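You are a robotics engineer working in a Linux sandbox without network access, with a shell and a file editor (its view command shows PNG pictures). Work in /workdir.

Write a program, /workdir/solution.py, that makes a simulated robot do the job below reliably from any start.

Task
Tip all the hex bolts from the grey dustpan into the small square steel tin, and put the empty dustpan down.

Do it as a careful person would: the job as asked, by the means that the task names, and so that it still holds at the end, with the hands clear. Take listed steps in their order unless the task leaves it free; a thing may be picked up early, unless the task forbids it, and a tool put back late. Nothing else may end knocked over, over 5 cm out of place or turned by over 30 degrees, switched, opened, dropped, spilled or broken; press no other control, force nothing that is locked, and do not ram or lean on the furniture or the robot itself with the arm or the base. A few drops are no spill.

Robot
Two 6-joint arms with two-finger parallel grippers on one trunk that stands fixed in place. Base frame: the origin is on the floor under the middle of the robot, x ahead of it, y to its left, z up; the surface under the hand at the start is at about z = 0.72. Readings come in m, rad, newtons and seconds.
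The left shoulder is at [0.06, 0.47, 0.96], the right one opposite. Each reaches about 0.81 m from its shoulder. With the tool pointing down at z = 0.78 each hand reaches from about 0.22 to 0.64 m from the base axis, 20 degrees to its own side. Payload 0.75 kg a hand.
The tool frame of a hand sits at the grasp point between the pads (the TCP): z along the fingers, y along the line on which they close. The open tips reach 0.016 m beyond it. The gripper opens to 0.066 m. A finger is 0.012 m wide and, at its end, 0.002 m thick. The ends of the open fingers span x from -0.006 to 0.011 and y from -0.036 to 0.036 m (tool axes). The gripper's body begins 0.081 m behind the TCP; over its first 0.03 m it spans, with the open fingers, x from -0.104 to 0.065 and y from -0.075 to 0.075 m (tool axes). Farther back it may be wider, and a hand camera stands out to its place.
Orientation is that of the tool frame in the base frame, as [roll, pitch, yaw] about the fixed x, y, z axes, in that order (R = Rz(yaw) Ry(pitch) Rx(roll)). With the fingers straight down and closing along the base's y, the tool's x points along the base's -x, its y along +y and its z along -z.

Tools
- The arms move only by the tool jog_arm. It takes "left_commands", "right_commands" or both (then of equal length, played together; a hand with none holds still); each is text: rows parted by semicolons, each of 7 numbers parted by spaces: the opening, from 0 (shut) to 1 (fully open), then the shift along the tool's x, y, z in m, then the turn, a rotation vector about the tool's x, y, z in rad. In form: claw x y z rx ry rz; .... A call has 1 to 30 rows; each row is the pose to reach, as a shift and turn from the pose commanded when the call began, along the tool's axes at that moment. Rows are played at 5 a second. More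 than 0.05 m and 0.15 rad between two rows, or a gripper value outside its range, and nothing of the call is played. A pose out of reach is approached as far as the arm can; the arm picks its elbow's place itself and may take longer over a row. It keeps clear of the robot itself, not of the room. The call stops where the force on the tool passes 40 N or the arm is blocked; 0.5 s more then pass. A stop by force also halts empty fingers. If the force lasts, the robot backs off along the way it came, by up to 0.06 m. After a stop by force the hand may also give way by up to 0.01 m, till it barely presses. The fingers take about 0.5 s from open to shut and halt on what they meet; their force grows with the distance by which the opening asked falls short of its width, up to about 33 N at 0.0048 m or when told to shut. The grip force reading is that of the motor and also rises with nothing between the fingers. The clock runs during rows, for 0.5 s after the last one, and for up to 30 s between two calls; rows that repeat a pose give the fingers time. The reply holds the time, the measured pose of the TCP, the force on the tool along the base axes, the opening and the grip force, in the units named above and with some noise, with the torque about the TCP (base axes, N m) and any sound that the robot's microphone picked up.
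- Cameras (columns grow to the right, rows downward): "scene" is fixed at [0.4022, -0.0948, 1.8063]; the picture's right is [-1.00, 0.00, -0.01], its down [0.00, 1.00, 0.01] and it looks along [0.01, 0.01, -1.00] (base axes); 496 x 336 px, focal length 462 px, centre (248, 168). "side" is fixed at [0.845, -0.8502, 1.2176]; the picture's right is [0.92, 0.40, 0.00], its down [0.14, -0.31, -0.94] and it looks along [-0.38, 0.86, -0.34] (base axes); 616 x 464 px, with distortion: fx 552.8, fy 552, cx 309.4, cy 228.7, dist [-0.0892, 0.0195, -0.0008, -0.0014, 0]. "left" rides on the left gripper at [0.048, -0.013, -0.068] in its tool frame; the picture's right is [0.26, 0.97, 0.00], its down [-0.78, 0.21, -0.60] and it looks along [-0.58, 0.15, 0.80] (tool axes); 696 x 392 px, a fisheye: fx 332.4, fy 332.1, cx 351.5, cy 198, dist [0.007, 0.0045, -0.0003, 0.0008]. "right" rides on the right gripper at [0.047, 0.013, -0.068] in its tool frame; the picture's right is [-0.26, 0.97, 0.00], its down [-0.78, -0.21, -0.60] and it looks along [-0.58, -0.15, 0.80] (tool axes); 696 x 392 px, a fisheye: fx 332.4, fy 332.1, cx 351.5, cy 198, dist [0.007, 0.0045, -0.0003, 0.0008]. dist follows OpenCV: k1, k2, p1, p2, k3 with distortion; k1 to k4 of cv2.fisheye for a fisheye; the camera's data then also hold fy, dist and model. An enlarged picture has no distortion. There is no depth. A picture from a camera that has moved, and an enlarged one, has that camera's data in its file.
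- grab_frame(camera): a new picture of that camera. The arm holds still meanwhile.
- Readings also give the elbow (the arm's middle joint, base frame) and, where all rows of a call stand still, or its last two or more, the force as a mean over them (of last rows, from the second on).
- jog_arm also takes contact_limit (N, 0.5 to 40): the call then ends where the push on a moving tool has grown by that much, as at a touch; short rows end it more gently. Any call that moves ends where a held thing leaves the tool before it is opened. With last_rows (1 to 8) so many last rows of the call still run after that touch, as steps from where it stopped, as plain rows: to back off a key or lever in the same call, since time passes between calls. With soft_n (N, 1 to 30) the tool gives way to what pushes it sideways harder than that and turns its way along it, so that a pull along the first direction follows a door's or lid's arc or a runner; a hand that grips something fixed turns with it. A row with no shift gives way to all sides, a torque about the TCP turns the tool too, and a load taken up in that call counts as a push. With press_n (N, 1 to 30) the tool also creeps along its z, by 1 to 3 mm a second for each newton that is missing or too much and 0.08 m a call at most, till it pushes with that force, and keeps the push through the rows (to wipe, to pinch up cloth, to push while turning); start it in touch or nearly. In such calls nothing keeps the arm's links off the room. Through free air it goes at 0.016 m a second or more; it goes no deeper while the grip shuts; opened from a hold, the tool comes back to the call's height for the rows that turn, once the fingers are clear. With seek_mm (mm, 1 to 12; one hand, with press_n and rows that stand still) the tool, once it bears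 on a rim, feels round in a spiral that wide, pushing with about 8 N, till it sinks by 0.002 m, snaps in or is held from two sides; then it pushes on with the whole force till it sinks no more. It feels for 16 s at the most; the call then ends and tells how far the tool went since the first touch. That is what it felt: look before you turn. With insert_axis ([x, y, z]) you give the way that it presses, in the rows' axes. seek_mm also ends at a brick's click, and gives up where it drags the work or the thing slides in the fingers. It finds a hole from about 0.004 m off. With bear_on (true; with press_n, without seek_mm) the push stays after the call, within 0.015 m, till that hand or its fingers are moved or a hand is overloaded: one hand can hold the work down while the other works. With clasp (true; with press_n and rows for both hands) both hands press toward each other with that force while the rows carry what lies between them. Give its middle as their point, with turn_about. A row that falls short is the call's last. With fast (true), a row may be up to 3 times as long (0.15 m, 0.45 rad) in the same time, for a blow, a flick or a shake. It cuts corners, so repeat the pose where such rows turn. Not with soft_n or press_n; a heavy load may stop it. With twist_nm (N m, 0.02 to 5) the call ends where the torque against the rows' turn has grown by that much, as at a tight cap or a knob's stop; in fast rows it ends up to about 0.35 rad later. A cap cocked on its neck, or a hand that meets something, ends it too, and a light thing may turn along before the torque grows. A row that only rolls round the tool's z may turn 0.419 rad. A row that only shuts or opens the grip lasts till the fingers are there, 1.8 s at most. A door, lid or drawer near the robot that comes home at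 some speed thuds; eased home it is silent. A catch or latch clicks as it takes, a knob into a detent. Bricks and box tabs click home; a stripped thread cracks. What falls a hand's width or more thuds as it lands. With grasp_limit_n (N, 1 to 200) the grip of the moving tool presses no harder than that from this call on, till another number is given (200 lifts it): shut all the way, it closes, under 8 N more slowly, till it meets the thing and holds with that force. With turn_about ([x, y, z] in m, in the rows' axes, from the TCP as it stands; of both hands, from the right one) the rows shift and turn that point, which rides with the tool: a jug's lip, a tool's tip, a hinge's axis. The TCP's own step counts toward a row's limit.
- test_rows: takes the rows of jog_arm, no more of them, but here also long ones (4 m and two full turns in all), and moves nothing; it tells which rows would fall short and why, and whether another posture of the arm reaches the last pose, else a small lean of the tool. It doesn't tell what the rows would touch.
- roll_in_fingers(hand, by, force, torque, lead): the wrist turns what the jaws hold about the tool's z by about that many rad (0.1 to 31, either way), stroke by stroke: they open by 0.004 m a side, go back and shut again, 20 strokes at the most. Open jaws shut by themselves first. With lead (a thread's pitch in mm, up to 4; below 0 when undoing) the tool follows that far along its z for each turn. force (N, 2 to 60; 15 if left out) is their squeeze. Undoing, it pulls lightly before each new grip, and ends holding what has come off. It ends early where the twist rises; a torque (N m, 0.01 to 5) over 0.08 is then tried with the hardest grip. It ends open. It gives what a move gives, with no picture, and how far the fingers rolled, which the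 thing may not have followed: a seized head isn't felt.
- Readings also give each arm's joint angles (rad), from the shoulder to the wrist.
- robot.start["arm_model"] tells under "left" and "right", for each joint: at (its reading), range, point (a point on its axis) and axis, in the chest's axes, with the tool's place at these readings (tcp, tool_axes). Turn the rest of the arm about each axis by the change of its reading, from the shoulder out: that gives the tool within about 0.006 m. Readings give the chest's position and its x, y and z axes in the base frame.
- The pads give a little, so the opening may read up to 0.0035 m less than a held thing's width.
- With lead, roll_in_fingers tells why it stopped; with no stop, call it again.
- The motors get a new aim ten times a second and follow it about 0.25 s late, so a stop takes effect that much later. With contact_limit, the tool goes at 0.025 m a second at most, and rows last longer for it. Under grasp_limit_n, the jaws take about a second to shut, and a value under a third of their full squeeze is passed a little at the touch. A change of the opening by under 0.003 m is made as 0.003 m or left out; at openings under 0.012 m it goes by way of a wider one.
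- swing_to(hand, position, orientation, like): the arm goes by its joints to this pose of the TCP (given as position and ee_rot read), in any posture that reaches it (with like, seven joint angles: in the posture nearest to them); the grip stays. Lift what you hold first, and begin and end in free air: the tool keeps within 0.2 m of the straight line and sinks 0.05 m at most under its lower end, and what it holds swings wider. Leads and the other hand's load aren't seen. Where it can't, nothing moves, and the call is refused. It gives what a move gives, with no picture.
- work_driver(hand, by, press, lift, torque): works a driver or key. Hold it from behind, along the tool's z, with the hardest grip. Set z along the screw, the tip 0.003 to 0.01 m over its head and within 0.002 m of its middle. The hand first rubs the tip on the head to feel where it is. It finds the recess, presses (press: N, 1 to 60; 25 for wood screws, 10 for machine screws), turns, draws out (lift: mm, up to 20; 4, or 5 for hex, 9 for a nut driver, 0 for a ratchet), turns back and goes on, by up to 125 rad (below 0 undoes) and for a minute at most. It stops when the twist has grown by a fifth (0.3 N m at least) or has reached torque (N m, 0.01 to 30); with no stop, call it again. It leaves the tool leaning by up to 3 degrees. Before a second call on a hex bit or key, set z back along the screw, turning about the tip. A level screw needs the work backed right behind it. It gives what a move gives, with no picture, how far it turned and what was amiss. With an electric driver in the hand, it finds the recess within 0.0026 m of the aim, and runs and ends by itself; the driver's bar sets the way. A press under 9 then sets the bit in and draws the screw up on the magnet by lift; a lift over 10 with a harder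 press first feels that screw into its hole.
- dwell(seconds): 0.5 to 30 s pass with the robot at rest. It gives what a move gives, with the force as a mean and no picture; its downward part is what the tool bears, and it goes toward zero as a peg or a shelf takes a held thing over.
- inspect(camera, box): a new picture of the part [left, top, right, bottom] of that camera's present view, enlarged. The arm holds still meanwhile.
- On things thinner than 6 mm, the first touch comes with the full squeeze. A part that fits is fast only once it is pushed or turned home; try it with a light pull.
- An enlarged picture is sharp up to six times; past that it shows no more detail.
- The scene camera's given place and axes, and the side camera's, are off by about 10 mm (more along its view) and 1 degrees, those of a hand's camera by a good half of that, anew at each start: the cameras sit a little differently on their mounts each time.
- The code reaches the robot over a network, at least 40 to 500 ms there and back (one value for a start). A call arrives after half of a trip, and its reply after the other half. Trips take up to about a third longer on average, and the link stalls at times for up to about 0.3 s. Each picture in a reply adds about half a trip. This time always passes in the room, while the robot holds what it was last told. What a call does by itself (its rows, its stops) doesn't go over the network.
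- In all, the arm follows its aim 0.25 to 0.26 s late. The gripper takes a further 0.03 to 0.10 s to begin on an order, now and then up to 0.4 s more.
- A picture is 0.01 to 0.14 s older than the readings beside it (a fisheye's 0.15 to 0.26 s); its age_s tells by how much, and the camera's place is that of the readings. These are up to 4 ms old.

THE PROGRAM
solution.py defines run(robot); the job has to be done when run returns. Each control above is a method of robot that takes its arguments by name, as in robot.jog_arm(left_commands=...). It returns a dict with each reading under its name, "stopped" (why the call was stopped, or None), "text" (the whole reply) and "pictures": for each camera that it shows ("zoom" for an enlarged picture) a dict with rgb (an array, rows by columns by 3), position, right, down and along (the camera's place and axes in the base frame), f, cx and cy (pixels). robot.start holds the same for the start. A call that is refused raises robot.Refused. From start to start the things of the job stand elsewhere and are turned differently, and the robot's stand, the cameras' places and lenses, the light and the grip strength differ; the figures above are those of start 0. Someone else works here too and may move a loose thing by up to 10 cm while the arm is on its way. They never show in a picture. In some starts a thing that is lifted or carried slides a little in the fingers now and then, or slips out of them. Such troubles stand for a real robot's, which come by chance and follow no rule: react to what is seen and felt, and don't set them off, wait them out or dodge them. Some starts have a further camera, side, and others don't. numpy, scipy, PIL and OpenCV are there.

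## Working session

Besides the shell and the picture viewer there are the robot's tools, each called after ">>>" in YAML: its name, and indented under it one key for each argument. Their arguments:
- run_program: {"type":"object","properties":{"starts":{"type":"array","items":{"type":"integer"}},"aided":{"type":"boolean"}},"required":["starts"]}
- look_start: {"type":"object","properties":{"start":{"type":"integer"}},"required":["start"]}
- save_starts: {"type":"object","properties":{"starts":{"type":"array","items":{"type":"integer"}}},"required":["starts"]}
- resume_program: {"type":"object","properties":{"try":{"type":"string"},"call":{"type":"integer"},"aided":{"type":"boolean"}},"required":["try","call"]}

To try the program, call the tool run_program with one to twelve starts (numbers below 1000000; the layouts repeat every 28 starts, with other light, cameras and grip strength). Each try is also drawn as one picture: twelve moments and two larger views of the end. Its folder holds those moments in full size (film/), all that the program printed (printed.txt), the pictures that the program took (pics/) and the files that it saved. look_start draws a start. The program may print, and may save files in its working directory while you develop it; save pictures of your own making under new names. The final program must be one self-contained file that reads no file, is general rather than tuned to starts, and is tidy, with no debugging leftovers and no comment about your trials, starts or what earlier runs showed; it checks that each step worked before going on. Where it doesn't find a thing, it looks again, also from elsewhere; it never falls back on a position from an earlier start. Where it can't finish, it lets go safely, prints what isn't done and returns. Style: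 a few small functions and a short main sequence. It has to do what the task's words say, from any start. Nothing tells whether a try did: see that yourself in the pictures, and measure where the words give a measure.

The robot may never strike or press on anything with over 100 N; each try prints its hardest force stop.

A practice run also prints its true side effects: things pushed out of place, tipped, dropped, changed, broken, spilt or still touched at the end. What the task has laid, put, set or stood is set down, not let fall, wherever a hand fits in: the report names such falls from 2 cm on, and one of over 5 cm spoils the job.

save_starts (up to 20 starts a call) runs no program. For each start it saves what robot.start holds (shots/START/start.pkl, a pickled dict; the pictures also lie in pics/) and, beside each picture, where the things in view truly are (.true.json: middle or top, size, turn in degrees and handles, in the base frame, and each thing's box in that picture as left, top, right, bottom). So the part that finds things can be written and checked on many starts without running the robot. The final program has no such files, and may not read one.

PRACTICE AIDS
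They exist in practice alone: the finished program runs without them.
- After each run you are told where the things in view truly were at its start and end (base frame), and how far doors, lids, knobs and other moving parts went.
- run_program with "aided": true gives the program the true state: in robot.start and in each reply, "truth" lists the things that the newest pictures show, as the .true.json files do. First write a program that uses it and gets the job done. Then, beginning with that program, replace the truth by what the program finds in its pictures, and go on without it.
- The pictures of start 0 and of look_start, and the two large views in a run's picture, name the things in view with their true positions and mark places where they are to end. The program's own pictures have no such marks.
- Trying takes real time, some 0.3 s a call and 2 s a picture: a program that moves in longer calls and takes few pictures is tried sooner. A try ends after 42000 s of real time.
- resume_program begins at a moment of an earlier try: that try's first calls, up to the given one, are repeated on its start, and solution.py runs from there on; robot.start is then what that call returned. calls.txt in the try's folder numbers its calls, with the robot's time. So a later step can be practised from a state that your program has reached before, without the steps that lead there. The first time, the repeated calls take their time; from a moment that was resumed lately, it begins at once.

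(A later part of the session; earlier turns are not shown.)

>>> run_program:
  starts: [280,281,282,283,284,285,286,287,288,289,290,291]

```text
start 280: the program ran to its end; ended at 153 s after 92 calls; force stops 0; side effects: none; picture: runs/022_start280/film.png
truly, at the start (base frame, m): dustpan middle [0.598, -0.25, 0.752], turned 180.0 degrees; drip tray middle [0.401, 0.037, 0.745], turned -89.0 degrees; hex bolt middle [0.56, -0.28, 0.73], turned 180.0 degrees; hex bolt middle [0.56, -0.26, 0.73], turned 180.0 degrees; hex bolt middle [0.56, -0.24, 0.73], turned 180.0 degrees
truly, at the end (base frame, m): dustpan middle [0.571, -0.268, 0.752], turned 179.0 degrees; drip tray middle [0.401, 0.037, 0.745], turned -89.0 degrees; hex bolt middle [0.379, 0.052, 0.728], turned 129.0 degrees; hex bolt middle [0.38, 0.082, 0.728], turned -149.0 degrees; hex bolt middle [0.343, 0.057, 0.729], turned 93.0 degrees
Starting over: stopped in row 9 (right hand): the held thing left the tool; the commanded pose is now the measured one

start 281: the program ran to its end; ended at 110 s after 65 calls; force stops 0; side effects: none; picture: runs/022_start281/film.png
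truly, at the start (base frame, m): dustpan middle [0.548, -0.3, 0.752], turned 180.0 degrees; drip tray middle [0.513, -0.037, 0.745], turned 109.0 degrees; hex bolt middle [0.51, -0.33, 0.73], turned 180.0 degrees; hex bolt middle [0.51, -0.31, 0.73], turned 180.0 degrees; hex bolt middle [0.51, -0.29, 0.73], turned 180.0 degrees
truly, at the end (base frame, m): dustpan middle [0.55, -0.293, 0.752], turned 179.0 degrees; drip tray middle [0.513, -0.037, 0.745], turned 109.0 degrees; hex bolt middle [0.477, -0.04, 0.731], turned -118.0 degrees; hex bolt middle [0.502, -0.015, 0.73], turned 136.0 degrees; hex bolt middle [0.536, 0.014, 0.728], turned 28.0 degrees; pressure gauge middle [0.65, -0.562, 0.801], turned -90.0 degrees; pressure gauge middle [0.59, 0.389, 0.732], turned 180.0 degrees; far cover screw middle [0.65, 0.5, 0.779], slid to 0.0 (shut 0.0, open 0.007)
truly, parts that move: far cover screw slides from 0 (shut) to 7 (open) mm: 0 at the start, 0 to 0 on the way, 0 at the end

start 282: the program ran to its end; ended at 214 s after 121 calls; force stops 0; side effects: none; picture: runs/022_start282/film.png
truly, at the start (base frame, m): dustpan middle [0.598, -0.25, 0.752], turned 180.0 degrees; drip tray middle [0.559, 0.023, 0.745], turned 97.0 degrees; hex bolt middle [0.56, -0.28, 0.73], turned 180.0 degrees; hex bolt middle [0.56, -0.26, 0.73], turned 180.0 degrees; hex bolt middle [0.56, -0.24, 0.73], turned 180.0 degrees
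truly, at the end (base frame, m): dustpan middle [0.599, -0.231, 0.752], turned 178.0 degrees; drip tray middle [0.559, 0.023, 0.745], turned 97.0 degrees; hex bolt middle [0.545, 0.08, 0.73], turned 148.0 degrees; hex bolt middle [0.51, 0.039, 0.73], turned -92.0 degrees; hex bolt middle [0.547, 0.03, 0.73], turned 116.0 degrees

start 283: the program ran to its end; ended at 276 s after 166 calls; force stops 0; side effects: none; picture: runs/022_start283/film.png
truly, at the start (base frame, m): dustpan middle [0.598, -0.25, 0.752], turned 180.0 degrees; drip tray middle [0.46, 0.11, 0.745], turned 15.0 degrees; hex bolt middle [0.56, -0.28, 0.73], turned 180.0 degrees; hex bolt middle [0.56, -0.26, 0.73], turned 180.0 degrees; hex bolt middle [0.56, -0.24, 0.73], turned 180.0 degrees; brass priming plug middle [0.63, 0.19, 0.73], turned 180.0 degrees
truly, at the end (base frame, m): dustpan middle [0.534, -0.324, 0.752], turned 178.0 degrees; drip tray middle [0.46, 0.11, 0.745], turned 15.0 degrees; hex bolt middle [0.387, 0.142, 0.742], turned 81.0 degrees; hex bolt middle [0.48, 0.133, 0.73], turned 11.0 degrees; hex bolt middle [0.419, 0.072, 0.73], turned -113.0 degrees
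Starting over: stopped in row 12 (right hand): the held thing left the tool; the commanded pose is now the measured one
Starting over: stopped in row 6 (right hand): the held thing left the tool; the commanded pose is now the measured one

start 284: the program ran to its end; ended at 108 s after 66 calls; force stops 0; side effects: none; picture: runs/022_start284/film.png
truly, at the start (base frame, m): dustpan middle [0.498, -0.3, 0.752], turned 180.0 degrees; drip tray middle [0.445, -0.094, 0.745], turned 0.0 degrees; hex bolt middle [0.46, -0.33, 0.73], turned 180.0 degrees; hex bolt middle [0.46, -0.31, 0.73], turned 180.0 degrees; hex bolt middle [0.46, -0.29, 0.73], turned 180.0 degrees; pressure gauge middle [0.6, -0.562, 0.801], turned -90.0 degrees; brass priming plug middle [0.53, 0.14, 0.73], turned 180.0 degrees
truly, at the end (base frame, m): dustpan middle [0.503, -0.306, 0.752], turned 179.0 degrees; drip tray middle [0.445, -0.094, 0.745], turned 0.0 degrees; hex bolt middle [0.393, -0.056, 0.729], turned -61.0 degrees; hex bolt middle [0.435, -0.074, 0.73], turned -102.0 degrees; hex bolt middle [0.385, -0.087, 0.744], turned 10.0 degrees; pressure gauge middle [0.6, -0.562, 0.801], turned -90.0 degrees; pressure gauge middle [0.54, 0.389, 0.732], turned 180.0 degrees; terminal box middle [0.6, 0.56, 0.745], turned -90.0 degrees; brass priming plug middle [0.6, -0.64, 0.77], turned -90.0 degrees

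start 285: the program ran to its end; ended at 99 s after 64 calls; force stops 0; side effects: none; picture: runs/022_start285/film.png
truly, at the start (base frame, m): dustpan middle [0.598, -0.3, 0.752], turned -180.0 degrees; drip tray middle [0.389, -0.017, 0.745], turned -17.0 degrees; hex bolt middle [0.56, -0.33, 0.73], turned 180.0 degrees; hex bolt middle [0.56, -0.31, 0.73], turned -180.0 degrees; hex bolt middle [0.56, -0.29, 0.73], turned -180.0 degrees; brass priming plug middle [0.63, 0.14, 0.73], turned -180.0 degrees
truly, at the end (base frame, m): dustpan middle [0.603, -0.309, 0.752], turned 179.0 degrees; drip tray middle [0.388, -0.017, 0.745], turned -17.0 degrees; hex bolt middle [0.341, -0.029, 0.73], turned -161.0 degrees; hex bolt middle [0.356, -0.005, 0.729], turned 19.0 degrees; hex bolt middle [0.34, 0.03, 0.729], turned -153.0 degrees

start 286: the program ran to its end; ended at 235 s after 114 calls; force stops 0; side effects: none; picture: runs/022_start286/film.png
truly, at the start (base frame, m): dustpan middle [0.498, -0.25, 0.752], turned -180.0 degrees; drip tray middle [0.501, 0.06, 0.745], turned -36.0 degrees; hex bolt middle [0.46, -0.28, 0.73], turned 180.0 degrees; hex bolt middle [0.46, -0.26, 0.73], turned -180.0 degrees; hex bolt middle [0.46, -0.24, 0.73], turned -180.0 degrees
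truly, at the end (base frame, m): dustpan middle [0.491, -0.297, 0.752], turned 177.0 degrees; drip tray middle [0.501, 0.06, 0.745], turned -36.0 degrees; hex bolt middle [0.474, 0.073, 0.728], turned 179.0 degrees; hex bolt middle [0.436, 0.067, 0.728], turned -112.0 degrees; hex bolt middle [0.472, 0.138, 0.744], turned 124.0 degrees; pressure gauge middle [0.6, -0.512, 0.801], turned -90.0 degrees; pressure gauge middle [0.54, 0.439, 0.732], turned -180.0 degrees; far cover screw middle [0.6, 0.55, 0.779], slid to 0.0 (shut 0.0, open 0.007); brass priming plug middle [0.6, -0.59, 0.77], turned -90.0 degrees; brass manifold block middle [0.6, -0.55, 0.74], turned -90.0 degrees
truly, parts that move: far cover screw slides from 0 (shut) to 7 (open) mm: 0 at the start, 0 to 0 on the way, 0 at the end
Starting over: stopped in row 7 (right hand): the held thing left the tool; the commanded pose is now the measured one
Starting over: stopped in row 13 (right hand): the held thing left the tool; the commanded pose is now the measured one

start 287: the program ran to its end; ended at 149 s after 88 calls; force stops 0; side effects: none; picture: runs/022_start287/film.png
truly, at the start (base frame, m): dustpan middle [0.548, -0.2, 0.752], turned 180.0 degrees; drip tray middle [0.374, 0.078, 0.745], turned 35.0 degrees; hex bolt middle [0.51, -0.23, 0.73], turned 180.0 degrees; hex bolt middle [0.51, -0.21, 0.73], turned 180.0 degrees; hex bolt middle [0.51, -0.19, 0.73], turned 180.0 degrees; brass priming plug middle [0.58, 0.24, 0.73], turned 180.0 degrees
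truly, at the end (base frame, m): dustpan middle [0.546, -0.212, 0.752], turned 179.0 degrees; drip tray middle [0.374, 0.078, 0.745], turned 35.0 degrees; hex bolt middle [0.344, 0.081, 0.729], turned 140.0 degrees; hex bolt middle [0.317, 0.104, 0.73], turned -160.0 degrees; hex bolt middle [0.31, 0.073, 0.729], turned -129.0 degrees; pressure gauge middle [0.65, -0.462, 0.801], turned -90.0 degrees; pressure gauge middle [0.59, 0.489, 0.732], turned 180.0 degrees; brass priming plug middle [0.65, -0.54, 0.77], turned -90.0 degrees
Starting over: stopped in row 10 (right hand): the held thing left the tool; the commanded pose is now the measured one

start 288: the program ran to its end; ended at 191 s after 119 calls; force stops 0; side effects: none; picture: runs/022_start288/film.png
truly, at the start (base frame, m): dustpan middle [0.548, -0.3, 0.752], turned 180.0 degrees; drip tray middle [0.462, -0.03, 0.745], turned 31.0 degrees; hex bolt middle [0.51, -0.33, 0.73], turned 180.0 degrees; hex bolt middle [0.51, -0.31, 0.73], turned 180.0 degrees; hex bolt middle [0.51, -0.29, 0.73], turned 180.0 degrees
truly, at the end (base frame, m): dustpan middle [0.556, -0.306, 0.752], turned 178.0 degrees; drip tray middle [0.462, -0.03, 0.745], turned 31.0 degrees; hex bolt middle [0.428, -0.028, 0.729], turned 125.0 degrees; hex bolt middle [0.461, -0.009, 0.73], turned -59.0 degrees; hex bolt middle [0.419, 0.001, 0.729], turned 26.0 degrees; pressure gauge middle [0.65, -0.562, 0.801], turned -90.0 degrees; pressure gauge middle [0.59, 0.389, 0.732], turned 180.0 degrees; far cover screw middle [0.65, 0.5, 0.779], slid to 0.0 (shut 0.0, open 0.007)
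truly, parts that move: far cover screw slides from 0 (shut) to 7 (open) mm: 0 at the start, 0 to 0 on the way, 0 at the end

start 289: the program ran to its end; ended at 110 s after 65 calls; force stops 0; side effects: none; picture: runs/022_start289/film.png
truly, at the start (base frame, m): dustpan middle [0.498, -0.25, 0.752], turned 180.0 degrees; drip tray middle [0.326, 0.065, 0.745], turned 140.0 degrees; hex bolt middle [0.46, -0.28, 0.73], turned 180.0 degrees; hex bolt middle [0.46, -0.26, 0.73], turned 180.0 degrees; hex bolt middle [0.46, -0.24, 0.73], turned 180.0 degrees; brass priming plug middle [0.53, 0.19, 0.73], turned 180.0 degrees
truly, at the end (base frame, m): dustpan middle [0.504, -0.242, 0.752], turned 180.0 degrees; drip tray middle [0.326, 0.065, 0.745], turned 140.0 degrees; hex bolt middle [0.285, 0.059, 0.728], turned -75.0 degrees; hex bolt middle [0.249, 0.061, 0.744], turned -11.0 degrees; hex bolt middle [0.263, 0.065, 0.729], turned -101.0 degrees; pressure gauge middle [0.6, -0.512, 0.801], turned -90.0 degrees; pressure gauge middle [0.54, 0.439, 0.732], turned 180.0 degrees; far cover screw middle [0.6, 0.55, 0.779], slid to 0.0 (shut 0.0, open 0.007); brass priming plug middle [0.6, -0.59, 0.77], turned -90.0 degrees; brass manifold block middle [0.6, -0.55, 0.74], turned -90.0 degrees
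truly, parts that move: far cover screw slides from 0 (shut) to 7 (open) mm: 0 at the start, 0 to 0 on the way, 0 at the end

start 290: the program ran to its end; ended at 332 s after 167 calls; force stops 0; side effects: none; picture: runs/022_start290/film.png
truly, at the start (base frame, m): dustpan middle [0.498, -0.25, 0.752], turned -180.0 degrees; drip tray middle [0.366, 0.07, 0.745], turned -20.0 degrees; hex bolt middle [0.46, -0.28, 0.73], turned 180.0 degrees; hex bolt middle [0.46, -0.26, 0.73], turned -180.0 degrees; hex bolt middle [0.46, -0.24, 0.73], turned -180.0 degrees; pressure gauge middle [0.6, -0.512, 0.801], turned -90.0 degrees; brass priming plug middle [0.53, 0.19, 0.73], turned -180.0 degrees; brass priming plug middle [0.6, -0.59, 0.77], turned -90.0 degrees; brass manifold block middle [0.6, -0.55, 0.74], turned -90.0 degrees; unfinished jet pump middle [0.8, -0.138, 0.862], turned -90.0 degrees; brass manifold block middle [0.6, 0.3, 0.74], turned -90.0 degrees
truly, at the end (base frame, m): dustpan middle [0.493, -0.237, 0.752], turned 178.0 degrees; drip tray middle [0.366, 0.07, 0.745], turned -20.0 degrees; hex bolt middle [0.354, 0.114, 0.731], turned 106.0 degrees; hex bolt middle [0.297, 0.042, 0.73], turned -158.0 degrees; hex bolt middle [0.328, 0.136, 0.73], turned 31.0 degrees; pressure gauge middle [0.6, -0.512, 0.801], turned -90.0 degrees; pressure gauge middle [0.54, 0.439, 0.732], turned -180.0 degrees; far cover screw middle [0.6, 0.55, 0.779], slid to 0.0 (shut 0.0, open 0.007); brass priming plug middle [0.6, -0.59, 0.77], turned -90.0 degrees; brass manifold block middle [0.6, -0.55, 0.74], turned -90.0 degrees
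truly, parts that move: far cover screw slides from 0 (shut) to 7 (open) mm: 0 at the start, 0 to 0 on the way, 0 at the end
Starting over: stopped in row 4 (right hand): the held thing left the tool; the commanded pose is now the measured one
Starting over: stopped in row 1 (right hand): the held thing left the tool; the commanded pose is now the measured one

start 291: the program ran to its end; ended at 145 s after 87 calls; force stops 0; side effects: none; picture: runs/022_start291/film.png
truly, at the start (base frame, m): dustpan middle [0.548, -0.3, 0.752], turned 180.0 degrees; drip tray middle [0.476, -0.069, 0.745], turned 102.0 degrees; hex bolt middle [0.51, -0.33, 0.73], turned 180.0 degrees; hex bolt middle [0.51, -0.31, 0.73], turned 180.0 degrees; hex bolt middle [0.51, -0.29, 0.73], turned 180.0 degrees; brass priming plug middle [0.58, 0.14, 0.73], turned 180.0 degrees
truly, at the end (base frame, m): dustpan middle [0.553, -0.331, 0.752], turned 179.0 degrees; drip tray middle [0.476, -0.069, 0.745], turned 102.0 degrees; hex bolt middle [0.44, -0.048, 0.73], turned -81.0 degrees; hex bolt middle [0.482, -0.042, 0.728], turned 101.0 degrees; hex bolt middle [0.425, -0.041, 0.728], turned -75.0 degrees; pressure gauge middle [0.65, -0.562, 0.801], turned -90.0 degrees; pressure gauge middle [0.59, 0.389, 0.732], turned 180.0 degrees; far cover screw middle [0.65, 0.5, 0.779], slid to 0.0 (shut 0.0, open 0.007)
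truly, parts that move: far cover screw slides from 0 (shut) to 7 (open) mm: 0 at the start, 0 to 0 on the way, 0 at the end
Starting over: stopped in row 9 (right hand): the held thing left the tool; the commanded pose is now the measured one
```

```bash
cd /workdir; md5sum solution.py; wc -l solution.py; cd dev; cat inside.py; python3 inside.py <<'EOF'
280 401 37 -89 379 52 728 380 82 728 343 57 729
281 513 -37 109 477 -40 731 502 -15 730 536 14 728
282 559 23 97 545 80 730 510 39 730 547 30 730
283 460 110 15 387 142 742 480 133 730 419 72 730
284 445 -94 0 393 -56 729 435 -74 730 385 -87 744
285 388 -17 -17 341 -29 730 356 -5 729 340 30 729
286 501 60 -36 474 73 728 436 67 728 472 138 744
287 374 78 35 344 81 729 317 104 730 310 73 729
288 462 -30 31 428 -28 729 461 -9 730 419 1 729
289 326 65 140 285 59 728 249 61 744 263 65 729
290 366 70 -20 354 114 731 297 42 730 328 136 730
291 476 -69 102 440 -48 730 482 -42 728 425 -41 728
EOF
cat verdict.py; OMP_NUM_THREADS=1 python3 verdict.py 022
```

```text
9ccdd547198952bfd6054cf3ac36a61f  solution.py
528 solution.py
import sys,numpy as np
for l in sys.stdin:
    if not l.strip(): continue
    s,x,y,a,*b=map(float,l.split()); a=np.radians(a); B=np.reshape(b,(-1,3))
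    d=B[:,:2]-(x,y); u=d@[np.cos(a),np.sin(a)]; v=d@[-np.sin(a),np.cos(a)]
    print(int(s),'in',int(((abs(u)<78)&(abs(v)<68)&(B[:,2]<760)).sum()),'of',len(B),' max|u|',int(abs(u).max()),'max|v|',int(abs(v).max()))
280 in 3 of 3  max|u| 45 max|v| 57
281 in 3 of 3  max|u| 40 max|v| 38
282 in 3 of 3  max|u| 58 max|v| 46
283 in 3 of 3  max|u| 62 max|v| 49
284 in 3 of 3  max|u| 60 max|v| 38
285 in 3 of 3  max|u| 59 max|v| 30
286 in 3 of 3  max|u| 69 max|v| 46
287 in 3 of 3  max|u| 55 max|v| 53
288 in 3 of 3  max|u| 28 max|v| 48
289 in 3 of 3  max|u| 56 max|v| 52
290 in 3 of 3  max|u| 58 max|v| 49
291 in 3 of 3  max|u| 37 max|v| 44
# usage: paste-free check of unaided runs from the program's own last close-ups
from util import *
import os
ims=[]
for pat in sys.argv[1:]:
    for d in sorted(glob.glob('/workdir/runs/'+pat+'_*'),key=lambda d:int(d.split('start')[1])):
        z=sorted(glob.glob(d+'/pics/*_zoom.png'))[-3:-1]
        im=np.hstack([cv2.resize(np.array(Image.open(f).convert('RGB')),(250,230),interpolation=cv2.INTER_AREA) for f in z])
        cv2.putText(im,d.split('start')[1],(4,22),0,.8,(255,255,0),2); ims.append(im)
        print(d.split('/')[-1],repr(open(d+'/printed.txt').read()[:600]))
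sheet(ims,3)
022_start280 'Starting over: stopped in row 9 (right hand): the held thing left the tool; the commanded pose is now the measured one\n'
022_start281 ''
022_start282 ''
022_start283 'Starting over: stopped in row 12 (right hand): the held thing left the tool; the commanded pose is now the measured one\nStarting over: stopped in row 6 (right hand): the held thing left the tool; the commanded pose is now the measured one\n'
022_start284 ''
022_start285 ''
022_start286 'Starting over: stopped in row 7 (right hand): the held thing left the tool; the commanded pose is now the measured one\nStarting over: stopped in row 13 (right hand): the held thing left the tool; the commanded pose is now the measured one\n'
022_start287 'Starting over: stopped in row 10 (right hand): the held thing left the tool; the commanded pose is now the measured one\n'
022_start288 ''
022_start289 ''
022_start290 'Starting over: stopped in row 4 (right hand): the held thing left the tool; the commanded pose is now the measured one\nStarting over: stopped in row 1 (right hand): the held thing left the tool; the commanded pose is now the measured one\n'
022_start291 'Starting over: stopped in row 9 (right hand): the held thing left the tool; the commanded pose is now the measured one\n'
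```

```bash
cd /workdir; cat solution.py
```

```text
"""Tip the bolts from the dustpan into the tin, then put the dustpan down.

The right hand pinches the pan's side wall and pours over the lip's far corner, while the left hand's camera
watches pan and tin. The pan is then set back and looked into, and all this is repeated while bolts are left in it.
"""
from collections import namedtuple

import cv2
import numpy as np
from numpy import radians as rad
from numpy.linalg import inv, norm
from scipy.optimize import minimize
from scipy.spatial.transform import Rotation

BENCH = 0.72
UP = np.array([0.0, 0.0, 1.0])


# ---------------------------------------------------------------- poses (4 x 4)

def frame(position=(0, 0, 0), rotation=np.eye(3)):
    pose = np.zeros(np.shape(rotation)[:-2] + (4, 4))
    pose[..., :3, :3], pose[..., :3, 3], pose[..., 3, 3] = rotation, position, 1
    return pose


def turn(axes, *angles):
    return Rotation.from_euler(axes, angles).as_matrix().reshape(3, 3)


def place(pose, points):
    return np.asarray(points) @ np.swapaxes(pose[..., :3, :3], -1, -2) + pose[..., None, :3, 3]


def varied(pose, changes):
    """The pose after each change: a shift and a rotation vector, along the base axes."""
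    return frame(pose[:3, 3] + changes[..., :3], Rotation.from_rotvec(changes[..., 3:]).as_matrix() @ pose[:3, :3])


def difference(pose, target):
    """The change that takes the pose to the target."""
    return np.r_[target[:3, 3] - pose[:3, 3], Rotation.from_matrix(target[:3, :3] @ pose[:3, :3].T).as_rotvec()]


def size(change):
    """A change as one length; a turn counts by its effect 0.3 m away."""
    return max(norm(change[:3]), 0.3 * norm(change[3:]))


def pointing_down(facing, lean):
    """A hand whose camera looks toward the heading `facing`, its fingers leaning that way."""
    return turn("ZY", facing, -lean) @ np.diag([-1.0, 1.0, -1.0])


def heading(vector):
    return np.arctan2(vector[1], vector[0])


def level(angle):
    return np.array([np.cos(angle), np.sin(angle), 0.0])


def facing_of(pose):
    return heading(pose[:3, 1]) - np.pi / 2


def on_bench(pose):
    return frame((*pose[:2, 3], BENCH), turn("z", facing_of(pose)))


# ---------------------------------------------------------------- shapes

def wire_frame(edges, spacing):
    """Points along edges (from, to, weight, dark side), mirrored in y. Dark side: +1 left, -1 right, 0 any."""
    rows = []
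    for a, b, weight, dark in edges:
        a, b = np.array(a, float), np.array(b, float)
        length = norm(b - a)
        count = max(1, round(length / spacing))
        for share in (np.arange(count) + 0.5) / count:
            point, step = a + (b - a) * share, (b - a) * 0.002 / length
            for side in (1, -1):
                flip = np.array([1, side, 1])
                rows.append([*(point * flip), *((point + step) * flip), weight, dark * side])
    return np.array(rows)


# The pan's axes: x toward the lip, z up from its underside. Its handle points along -x.
PAN = wire_frame([
    ((0.1715, 0, 0.001), (0.1715, 0.121, 0.001), 1.5, 1),       # rubber lip
    ((0.125, 0, 0.006), (0.125, 0.119, 0.006), 2, -1),
    ((0.159, 0.121, 0.006), (-0.005, 0.121, 0.054), 1, 0),      # tops of the walls
    ((-0.005, 0.121, 0.054), (-0.048, 0.120, 0.050), 1, 0),
    ((-0.048, 0.120, 0.050), (-0.048, 0.012, 0.050), 1, 0),
    ((0.120, 0.119, 0.002), (-0.047, 0.118, 0.002), 0.6, 0),    # feet of the walls
    ((-0.047, 0.118, 0.002), (-0.047, 0, 0.002), 0.6, 0),
    ((-0.047, 0.118, 0.002), (-0.048, 0.120, 0.050), 0.6, 0),
    ((-0.055, 0.011, 0.045), (-0.160, 0.011, 0.054), 0.8, 0),   # handle
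], 0.014)
TIN = wire_frame([
    ((0.0785, 0, 0.049), (0.0785, 0.058, 0.049), 1, 0),         # rim
    ((0.068, 0.0685, 0.049), (-0.068, 0.0685, 0.049), 1, 0),
    ((-0.0785, 0.058, 0.049), (-0.0785, 0, 0.049), 1, 0),
    ((0.0785, 0.061, 0.049), (0.071, 0.0685, 0.049), 1, 0),
    ((-0.0785, 0.061, 0.049), (-0.071, 0.0685, 0.049), 1, 0),
    ((0.076, 0, 0.002), (0.076, 0.056, 0.002), 0.5, 0),         # feet of the walls
    ((0.066, 0.066, 0.002), (-0.066, 0.066, 0.002), 0.5, 0),
    ((-0.076, 0.056, 0.002), (-0.076, 0, 0.002), 0.5, 0),
], 0.012)
# Patches of their floors in which to look for bolts: a range of x and one of y.
TIN_FLOOR = (-0.062, 0.062), (-0.054, 0.054)
PAN_FLOOR = (-0.022, 0.165), (-0.10, 0.10)
BY_FAR_WALL = (-0.038, 0.117), (-0.118, -0.04)
OFF_FAR_WALL = (-0.02, 0.115), (-0.035, 0.10)


# ---------------------------------------------------------------- seeing

Sighting = namedtuple("Sighting", "view pose bolts")


class View:
    """One picture, with its edges ready to be matched to a wire frame."""

    def __init__(self, picture, name=None):
        self.camera, self.name = picture, name
        self.eye = np.array(picture["position"], float)
        self.axes = np.array([picture["right"], picture["down"], picture["along"]], float)
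        self.grey = np.log(cv2.GaussianBlur(picture["rgb"].astype(np.float32).mean(2), (0, 0), 0.7) + 15)
        slope = (cv2.Sobel(self.grey, -1, 1, 0) + 1j * cv2.Sobel(self.grey, -1, 0, 1)) / 8
        slope /= np.hypot(abs(slope), 0.03)
        self.edges = np.dstack([slope.real, slope.imag, (slope ** 2).real, (slope ** 2).imag]).astype(np.float32)
        self.blurred = {}

    def pixels(self, points):
        """Where points show, as column + 1j * row."""
        c, q = self.camera, ((points - self.eye) @ self.axes.T).astype(np.float32)
        across, depth = q[..., 0] + 1j * q[..., 1], np.maximum(q[..., 2], 1e-3)
        if c.get("model") == "fisheye":
            angle = np.arctan2(abs(across), depth)
            spot = across / (abs(across) + 1e-9) * angle * (1 + c["dist"][0] * angle ** 2 + c["dist"][1] * angle ** 4)
        else:
            k, spot = c.get("dist", (0, 0)), across / depth
            spot = spot * (1 + k[0] * abs(spot) ** 2 + k[1] * abs(spot) ** 4)
        return c["f"] * spot + c["cx"] - 0.5 + 1j * (c["cy"] - 0.5)

    def sample(self, image, pixels, outside=0):
        columns, rows = pixels.real.astype(np.float32), pixels.imag.astype(np.float32)
        return cv2.remap(image, columns, rows, cv2.INTER_LINEAR, borderValue=outside)

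    def match(self, shape, poses, blur):
        """How well the shape's edges lie on the picture's at each pose: about 0 by chance, 1 at best."""
        if blur not in self.blurred:
            self.blurred[blur] = cv2.GaussianBlur(self.edges, (0, 0), blur)
        at = self.pixels(place(poses, shape[:, :3]))
        normal = 1j * (self.pixels(place(poses, shape[:, 3:6])) - at)
        normal /= abs(normal) + 1e-9
        field, dark = self.sample(self.blurred[blur], at), shape[:, 7]
        sided = dark * (field[..., 0] * normal.real + field[..., 1] * normal.imag)
        plain = field[..., 2] * (normal ** 2).real + field[..., 3] * (normal ** 2).imag
        return np.where(dark, sided, plain) @ shape[:, 6] / shape[:, 6].sum()


def fit(view, shape, guess, spread, tries=None):
    """The best pose near the guess, and its match. Spread: the errors to expect in x, y, z and the three turns."""
    random, spread = np.random.default_rng(0), np.array(spread, float)
    reach = norm(guess[:3, 3] - view.eye) / view.camera["f"]
    unit = np.minimum(spread, reach * np.array([1, 1, 1, 8, 8, 8]))

    def merit(changes, blur, points=shape):
        parts = np.array_split(changes, len(changes) // 4000 + 1)
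        match = np.concatenate([view.match(points, varied(guess, part), blur) for part in parts])
        return match - 0.004 / blur * ((changes / spread) ** 2).sum(1)

    def slope(x, blur):
        values = merit((x + np.vstack([np.zeros(6), np.eye(6) * 0.3, np.eye(6) * -0.3])) * unit, blur)
        return -values[0], (values[7:] - values[1:7]) / 0.6

    best = random.normal(size=(30000, 6)) * spread if tries is None else tries
    best = best[np.argsort(-merit(best, 4, shape[::3]))[:150]]
    for blur, stride, keep in ((4, 4, 100), (3, 3, 60), (3, 2, 30), (2, 1.5, 8)):
        near = best[:, None] + random.normal(size=(len(best), 24, 6)) * unit * stride
        near[:, 0] = best
        values = merit(near.reshape(-1, 6), blur).reshape(len(best), -1)
        best = near[np.arange(len(best)), values.argmax(1)][np.argsort(-values.max(1))[:keep]]
    for blur in (2.5, 1.2):
        best = unit * [minimize(slope, x / unit, (blur,), "BFGS", True, options={"maxiter": 25}).x for x in best]
    pose = varied(guess, best[merit(best, 1.2).argmax()])
    return pose, view.match(shape, pose[None], 1.2)[0]


def search(view, shape):
    """The best pose anywhere on the bench in front of the robot, and its match."""
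    grid = np.mgrid[-0.3:0.3:0.014, -0.5:0.5:0.014, 0:1, 0:1, 0:1, -np.pi:np.pi:rad(10)].reshape(6, -1).T
    pose, _ = fit(view, shape, frame((0.5, -0.1, BENCH)), (9, 9, 0.005, 0.01, 0.01, 99), grid)
    return fit(view, shape, pose, (0.01, 0.01, 0.015, 0.03, 0.03, 0.05))


def moved(view, shape, pose):
    """The thing's new pose if the picture shows it away from this one. Being partly hidden does not count."""
    there, match = fit(view, shape, pose, (0.06, 0.06, 0.003, 0.01, 0.01, 0.5))
    shift = norm(place(there, shape[:, :3]).mean(0) - place(pose, shape[:, :3]).mean(0))
    return there if shift > 0.015 and match > max(0.3, view.match(shape, pose[None], 1.2)[0] + 0.1) else None


def look(robot, camera):
    return View(robot.grab_frame(camera=camera)["pictures"][camera], camera)


def close_up(robot, view, pose, patch):
    """This patch of a floor as if seen from straight above, at 1 mm a pixel."""
    x, y = np.meshgrid(*(np.arange(*span, 0.001) for span in patch))
    floor = place(pose, np.dstack([x, y, np.full_like(x, 0.005)]))
    at, (height, width) = view.pixels(floor), view.grey.shape
    box = np.clip([at.real.min() - 6, at.imag.min() - 6, at.real.max() + 6, at.imag.max() + 6], 0, [width, height] * 2)
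    close = View(robot.inspect(camera=view.name, box=[int(v) for v in box])["pictures"]["zoom"], view.name)
    return close.sample(close.grey, close.pixels(floor), np.nan)


def shows_bolts(robot, view, pose, patch):
    """Whether bolts lie on this patch of a floor. They show as corners, which ribs, rims and shadows do not."""
    floor = cv2.GaussianBlur(close_up(robot, view, pose, patch), (7, 7), 1.2)
    return (cv2.cornerMinEigenVal(floor, 11) > 0.01).any()


def shows_spill(tins, pans):
    """Whether something small has come to lie round the tin between its first and its last sighting."""
    first, last = tins[0].view, tins[-1].view
    if not first.name == last.name == "scene":
        return False
    x, y = np.mgrid[-0.2:0.2:0.002, -0.2:0.2:0.002]
    spots = place(tins[-1].pose, np.dstack([x, y, np.full_like(x, 0.03)]))
    bare = spots[..., 0] > 0.24
    for things, half in ((tins, (0.1, 0.09)), (pans, (0.2, 0.15))):
        for thing in things:
            bare &= (abs(place(inv(thing.pose), spots))[..., :2] > half).any(-1)
    fine, coarse = (cv2.GaussianBlur(last.grey - first.grey, (0, 0), blur) for blur in (1, 4))
    return (abs(last.sample(fine - coarse, last.pixels(spots)))[bare] > 0.15).any()


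# ---------------------------------------------------------------- moving

class Trouble(Exception):
    """A step has not worked."""


class Arm:
    """One arm. It steers a frame that rides with the tool (tip): the TCP itself, or a place on what it holds."""

    def __init__(self, robot, side):
        self.robot, self.side, self.opening, self.tip = robot, side, 1.0, frame()
        self.read(robot.start)
        self.aim = self.pose
        camera = View(robot.start["pictures"][side])
        self.mount = inv(self.pose) @ frame(camera.eye, camera.axes.T)

    def read(self, reply):
        self.pose = frame(reply[self.side + "_position"], turn("xyz", *reply[self.side + "_ee_rot"]))
        self.width = reply[self.side + "_width"]

    def holds(self):
        return self.opening == 0 and 0.0015 < self.width < 0.012

    def jog(self, change, step=0.025, rows=1):
        """Change the commanded pose (aim) of the tip, starting and stopping softly."""
        count = int(np.clip(np.ceil(size(change) / step), rows, 30))
        shares = (1 - np.cos(np.linspace(0, np.pi, count + 1)[1:])) / 2
        aims = varied(self.aim @ self.tip, np.outer(shares, change)) @ inv(self.tip)
        text = "; ".join(" ".join(f"{v:.5f}" for v in (self.opening, *difference(frame(), inv(self.aim) @ aim)))
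                         for aim in aims)
        reply = self.robot.jog_arm(**{self.side + "_commands": text})
        self.read(reply)
        self.aim = self.pose if reply["stopped"] else aims[-1]
        if reply["stopped"]:
            raise Trouble(reply["stopped"])

    def reach(self, target, step=0.025, within=0.005):
        """Bring the tip to the target. The soft joints trail their aim, so go on by what is still missing."""
        for _ in range(6):
            self.jog(difference(self.pose @ self.tip, target), step)
            miss = size(difference(self.pose @ self.tip, target))
            if miss < within or size(difference(self.pose, self.aim)) > 0.045:
                break
        if miss > within + 0.02:
            raise Trouble(f"the {self.side} hand does not get to its place")

    def lower(self, height):
        """Go down in small steps to this height, or to where the hand is borne a little above it."""
        step, stalls = np.r_[-0.007 * UP, 0, 0, 0], 0
        for _ in range(18):
            before = self.pose[2, 3]
            if before < height + 0.005 or (stalls >= 2 and before < height + 0.035):
                return self.jog(-stalls * step)
            self.jog(step)
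            stalls = stalls + 1 if before - self.pose[2, 3] < 0.002 else 0
        raise Trouble(f"the {self.side} hand does not come down")

    def grip(self, opening):
        self.opening = opening
        self.jog(np.zeros(6), rows=4)

    def look_at(self, eye, point):
        along = (point - eye) / norm(point - eye)
        right = level(heading(along) + np.pi / 2)
        self.reach(frame(eye, np.c_[right, np.cross(along, right), along]) @ inv(self.mount), within=0.035)
        return look(self.robot, self.side)

    def park(self):
        side = 1 if self.side == "left" else -1
        self.reach(frame((0.33, 0.46 * side, 1.08), pointing_down(0, 0)), within=0.04)


# ---------------------------------------------------------------- the job

SHOULDER = np.array([0.06, -0.47, 0.96])
# In the pan's axes: the right hand on the side wall, and the lip's far corner, where the bolts come out.
GRIP = frame((-0.008, 0.119, 0.026), pointing_down(np.pi, rad(25)))
SPOUT = frame((0.160, -0.105, 0))
# Outermost points of the pan and of the hand that holds it.
HULL = np.vstack([[(x, y, 0) for x in (0.1715, -0.048) for y in (0.121, -0.121)], (-0.1715, 0, 0.05),
                  place(GRIP, [(x, y, -0.08) for x in (-0.1, 0.065) for y in (-0.075, 0.075)]),
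                  place(GRIP, [(x, y, -0.24) for x in (-0.04, 0.04) for y in (-0.04, 0.04)])])
STEEPEST = rad(46)
ROUNDS = 12
# Slow bolts stay in the tin best, but may catch at the step behind the lip. So each further pour is brisker.
PACES = np.minimum(0.007 * 2 ** np.arange(ROUNDS), 0.026)


def clear_of(tin, pan, gap):
    """The pan's pose, shifted as far as it takes to leave this gap to the tin."""
    away = frame(0.005 * level(heading(pan[:3, 3] - tin[:3, 3])))
    while (abs(place(inv(pan) @ tin, TIN[:, :3]))[:, :2] < np.add((0.172, 0.122), gap)).all(1).any():
        pan = away @ pan
    return pan


def views(left, right):
    """Pictures of the bench, from one place after another."""
    yield look(left.robot, "scene")
    yield left.look_at(np.array([0.22, 0.30, 1.17]), np.array([0.45, -0.02, BENCH]))
    for y in (-0.25, 0.0):
        yield right.look_at(np.array([0.27, -0.33, 1.15]), np.array([0.52, y, BENCH]))


def find(left, right, shape, floor, name):
    """The thing in the first picture that shows it."""
    for view in views(left, right):
        pose, match = search(view, shape)
        if match > 0.45:
            return Sighting(view, pose, shows_bolts(left.robot, view, pose, floor))
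    raise Trouble(f"the {name} is not to be seen")


def overlook(right, pan):
    """Look into the pan with the right hand's camera, for its pose as that arm reads it and for bolts by its wall."""
    right.opening = 1
    eye, middle = place(pan, [(0.27, -0.02, 0.35), (0.06, -0.06, 0)])
    view = right.look_at(np.maximum(eye, (0.24, -1, 0)), middle)
    seen, match = fit(view, PAN, pan, (0.03, 0.03, 0.02, 0.06, 0.06, 0.08))
    if match < 0.45:
        raise Trouble("the dustpan is not where it was")
    hand = right.pose[:3, 3]
    pose = frame(hand + pan[:3, :3] @ seen[:3, :3].T @ (seen[:3, 3] - hand), seen[:3, :3])
    return Sighting(view, pose, shows_bolts(right.robot, view, seen, BY_FAR_WALL))


def take(right, pan, sighting):
    """Pinch the pan's side wall, unless it has moved since that sighting. Gives the place that it is taken from."""
    right.opening = 0.85
    right.reach(pan @ GRIP @ frame((0, 0, -0.10)), within=0.01)
    near, _ = fit(look(right.robot, "right"), PAN, pan, (0.012, 0.012, 0.008, 0.025, 0.025, 0.03))
    if sighting.view.name == "scene" and moved(look(right.robot, "scene"), PAN, sighting.pose) is not None:
        raise Trouble("the dustpan has moved")
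    target = near @ GRIP
    target[2, 3] = BENCH + GRIP[2, 3]
    right.reach(target, 0.015, 0.004)
    right.grip(0)
    if not right.holds():
        raise Trouble("the fingers have missed the dustpan's wall")
    right.tip = inv(GRIP) @ SPOUT
    return on_bench(right.pose @ inv(GRIP))


def tilted(spot, facing, tilt=rad(-3), roll=rad(6)):
    """A pose of the spout: tilt lowers the lip, roll lowers the far wall."""
    return frame(spot, turn("ZXY", facing, roll, tilt))


def pouring(tin, course, tilt):
    """The spout's pose at this tilt: just over the rim, and short of the tin's middle, since the bolts fly on."""
    facing, roll = (np.interp(tilt, (0, STEEPEST), ends) for ends in (course, rad([6, 17])))
    height = np.interp(tilt, (rad(4), rad(9), STEEPEST), (0.091, 0.078, 0.058))
    return tilted(tin[:3, 3] - 0.04 * level(facing) + height * UP, facing, tilt, roll)


def plan(tin, pan):
    """The course of the pour (the pan's first and last heading) that leaves the arm the most room."""
    free_to = max(pan[0, 3], tin[0, 3]) + 0.175

    def risk(course):
        pans = np.array([pouring(tin, course, tilt) for tilt in np.linspace(0, STEEPEST, 4)]) @ inv(SPOUT)
        stretch = norm(place(pans @ GRIP, [(0, 0, -0.2)]) - SHOULDER, axis=-1).max()
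        x, _, z = place(pans, HULL).T
        room = [(0.58 - stretch) / 0.03,
                np.maximum(x - 0.2, z - 0.86).min() / 0.02,         # to the robot's own stand
                np.maximum(free_to - x, z - 1.03).min() / 0.02]     # to the things at the back of the bench
        return np.exp(-np.array(room)).sum() + 0.2 * np.ptp(course)

    return min((rad([first, first + more]) for first in range(100, 200, 5) for more in range(0, 35, 5)), key=risk)


class Watch:
    """The left hand's camera, held still so that tin and pan show between its fingers."""

    def __init__(self, left, tin, pan):
        self.robot, self.tin = left.robot, tin
        eye = np.maximum(tin[:3, 3] + (-0.2, 0.27, 0.45), (0.2, -1, 0))
        self.view = left.look_at(eye, 0.65 * tin[:3, 3] + 0.35 * pan[:3, 3])
        self.tin_seen, match = fit(self.view, TIN, tin, (0.035, 0.035, 0.02, 0.06, 0.06, 0.08))
        if match < 0.5:
            raise Trouble("the tin is not where it was")

    def update(self, right):
        """Measure how the pan hangs in the hand and where the tin stands from there. Gives the pan as seen."""
        self.view, to_seen = look(self.robot, "left"), self.tin_seen @ inv(self.tin)
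        elsewhere = moved(self.view, TIN, self.tin_seen)
        if elsewhere is not None:
            self.tin = on_bench(inv(to_seen) @ elsewhere)
            raise Trouble("the tin has moved")
        guess = to_seen @ right.pose @ right.tip @ inv(SPOUT)
        seen, match = fit(self.view, PAN, guess, (0.02, 0.02, 0.015, 0.08, 0.08, 0.08))
        if match < 0.33:
            raise Trouble("the dustpan is not to be seen in the hand")
        pan = inv(to_seen) @ seen
        shift = frame(right.pose[:3, 3] - (pan @ GRIP)[:3, 3])
        self.tin, right.tip = shift @ self.tin, inv(right.pose) @ shift @ pan @ SPOUT
        return seen


def gather(right, watch, pan):
    """Lift the pan and roll it till the bolts lie along the far wall, for the lip is wider than the tin."""
    start, facing = (pan @ SPOUT)[:3, 3], facing_of(pan)
    spot = (clear_of(watch.tin, frame((-0.02, 0, 0)) @ pan, 0.045) @ SPOUT)[:3, 3]
    right.reach(tilted(0.7 * start + 0.3 * spot + 0.035 * UP, facing, 0, 0), 0.008, 0.015)
    for roll in rad([28, 38]):
        right.reach(tilted(spot + 0.055 * UP, facing, roll=roll), 0.012, 0.015)
        right.reach(tilted(spot + 0.10 * UP, facing), 0.012, 0.025)
        seen = watch.update(right)
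        if not shows_bolts(watch.robot, watch.view, seen, OFF_FAR_WALL):
            return
    raise Trouble("the bolts do not gather")


def carry(right, target):
    """Hold the pan nearly level, high enough to clear the tin, with its spout over the target."""
    right.reach(tilted((*target[:2, 3], BENCH + 0.13), facing_of(target)), 0.012, 0.012)


def run_up(right, watch):
    """Slide the bolts to the back wall: they need some speed to get over the step behind the lip."""
    now = right.pose @ right.tip
    now[0, 3] = min(now[0, 3], 0.38)
    right.reach(tilted((*now[:2, 3], BENCH + 0.19), facing_of(now), rad(-30)), 0.015, 0.015)
    carry(right, now)
    watch.update(right)
    carry(right, now)


def pour(right, watch, course, pace):
    """Set the spout over the tin, tip the pan in one sweep at this pace, and tip it back there."""
    carry(right, pouring(watch.tin, course, 0))
    for tilt, step, within in ((rad(4), 0.012, 0.006), (rad(9), 0.012, 0.006), (STEEPEST, pace, 0.02)):
        watch.update(right)
        right.reach(pouring(watch.tin, course, tilt), step, within)
    watch.update(right)
    right.reach(frame(0.035 * UP) @ pouring(watch.tin, course, rad(12)), 0.015, 0.02)


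def put_down(right, home, tin):
    """Set the pan back where it was taken from, and let go once the bench bears it."""
    home = clear_of(tin, home, 0.015)
    if size(difference(right.pose, home @ GRIP)) > 0.08:
        carry(right, right.pose @ right.tip)
        carry(right, clear_of(tin, frame((-0.02, 0, 0)) @ home, 0.035) @ SPOUT)
    right.reach(frame(0.055 * UP) @ home @ GRIP @ right.tip, 0.012, 0.03)
    right.lower(BENCH + GRIP[2, 3])
    right.grip(0.7)


def clear_hands(left, right):
    """Open the right hand, lift it off the bench, and park both where they hide nothing."""
    right.tip = frame()
    right.grip(max(right.opening, 0.7))
    if right.pose[2, 3] < BENCH + 0.15:
        right.reach(frame(0.1 * UP) @ right.pose, 0.015, 0.04)
    left.park()
    right.park()


def run(robot):
    left, right = Arm(robot, "left"), Arm(robot, "right")
    tins, pans, paces, home, watch, done = [], [], iter(PACES), None, None, False
    for attempt in range(ROUNDS + 3):       # the three extra ones only put the pan down and clear the hands
        try:
            if home is not None and right.holds():
                put_down(right, home, watch.tin)
            home = None
            clear_hands(left, right)
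            if done or attempt >= ROUNDS:
                break
            tins.append(tin := find(left, right, TIN, TIN_FLOOR, "tin"))
            pans.append(pan := find(left, right, PAN, PAN_FLOOR, "dustpan"))
            close = overlook(right, on_bench(pan.pose))
            done = tin.bolts and not pan.bolts and not close.bolts
            if not done:
                watch = Watch(left, on_bench(tin.pose), pan.pose)
                home = take(right, close.pose, pan)
                gather(right, watch, home)
                run_up(right, watch)
                pour(right, watch, plan(watch.tin, home), next(paces))
        except (Trouble, robot.Refused) as trouble:
            print(f"Starting over: {trouble}")
    if not done:
        print("Not done: the dustpan has not been seen empty with the bolts in the tin.")
    elif shows_spill(tins, pans):
        print("Not done: a bolt seems to lie beside the tin.")
    if right.holds():
        print("Not done: the dustpan could not be put down.")
```

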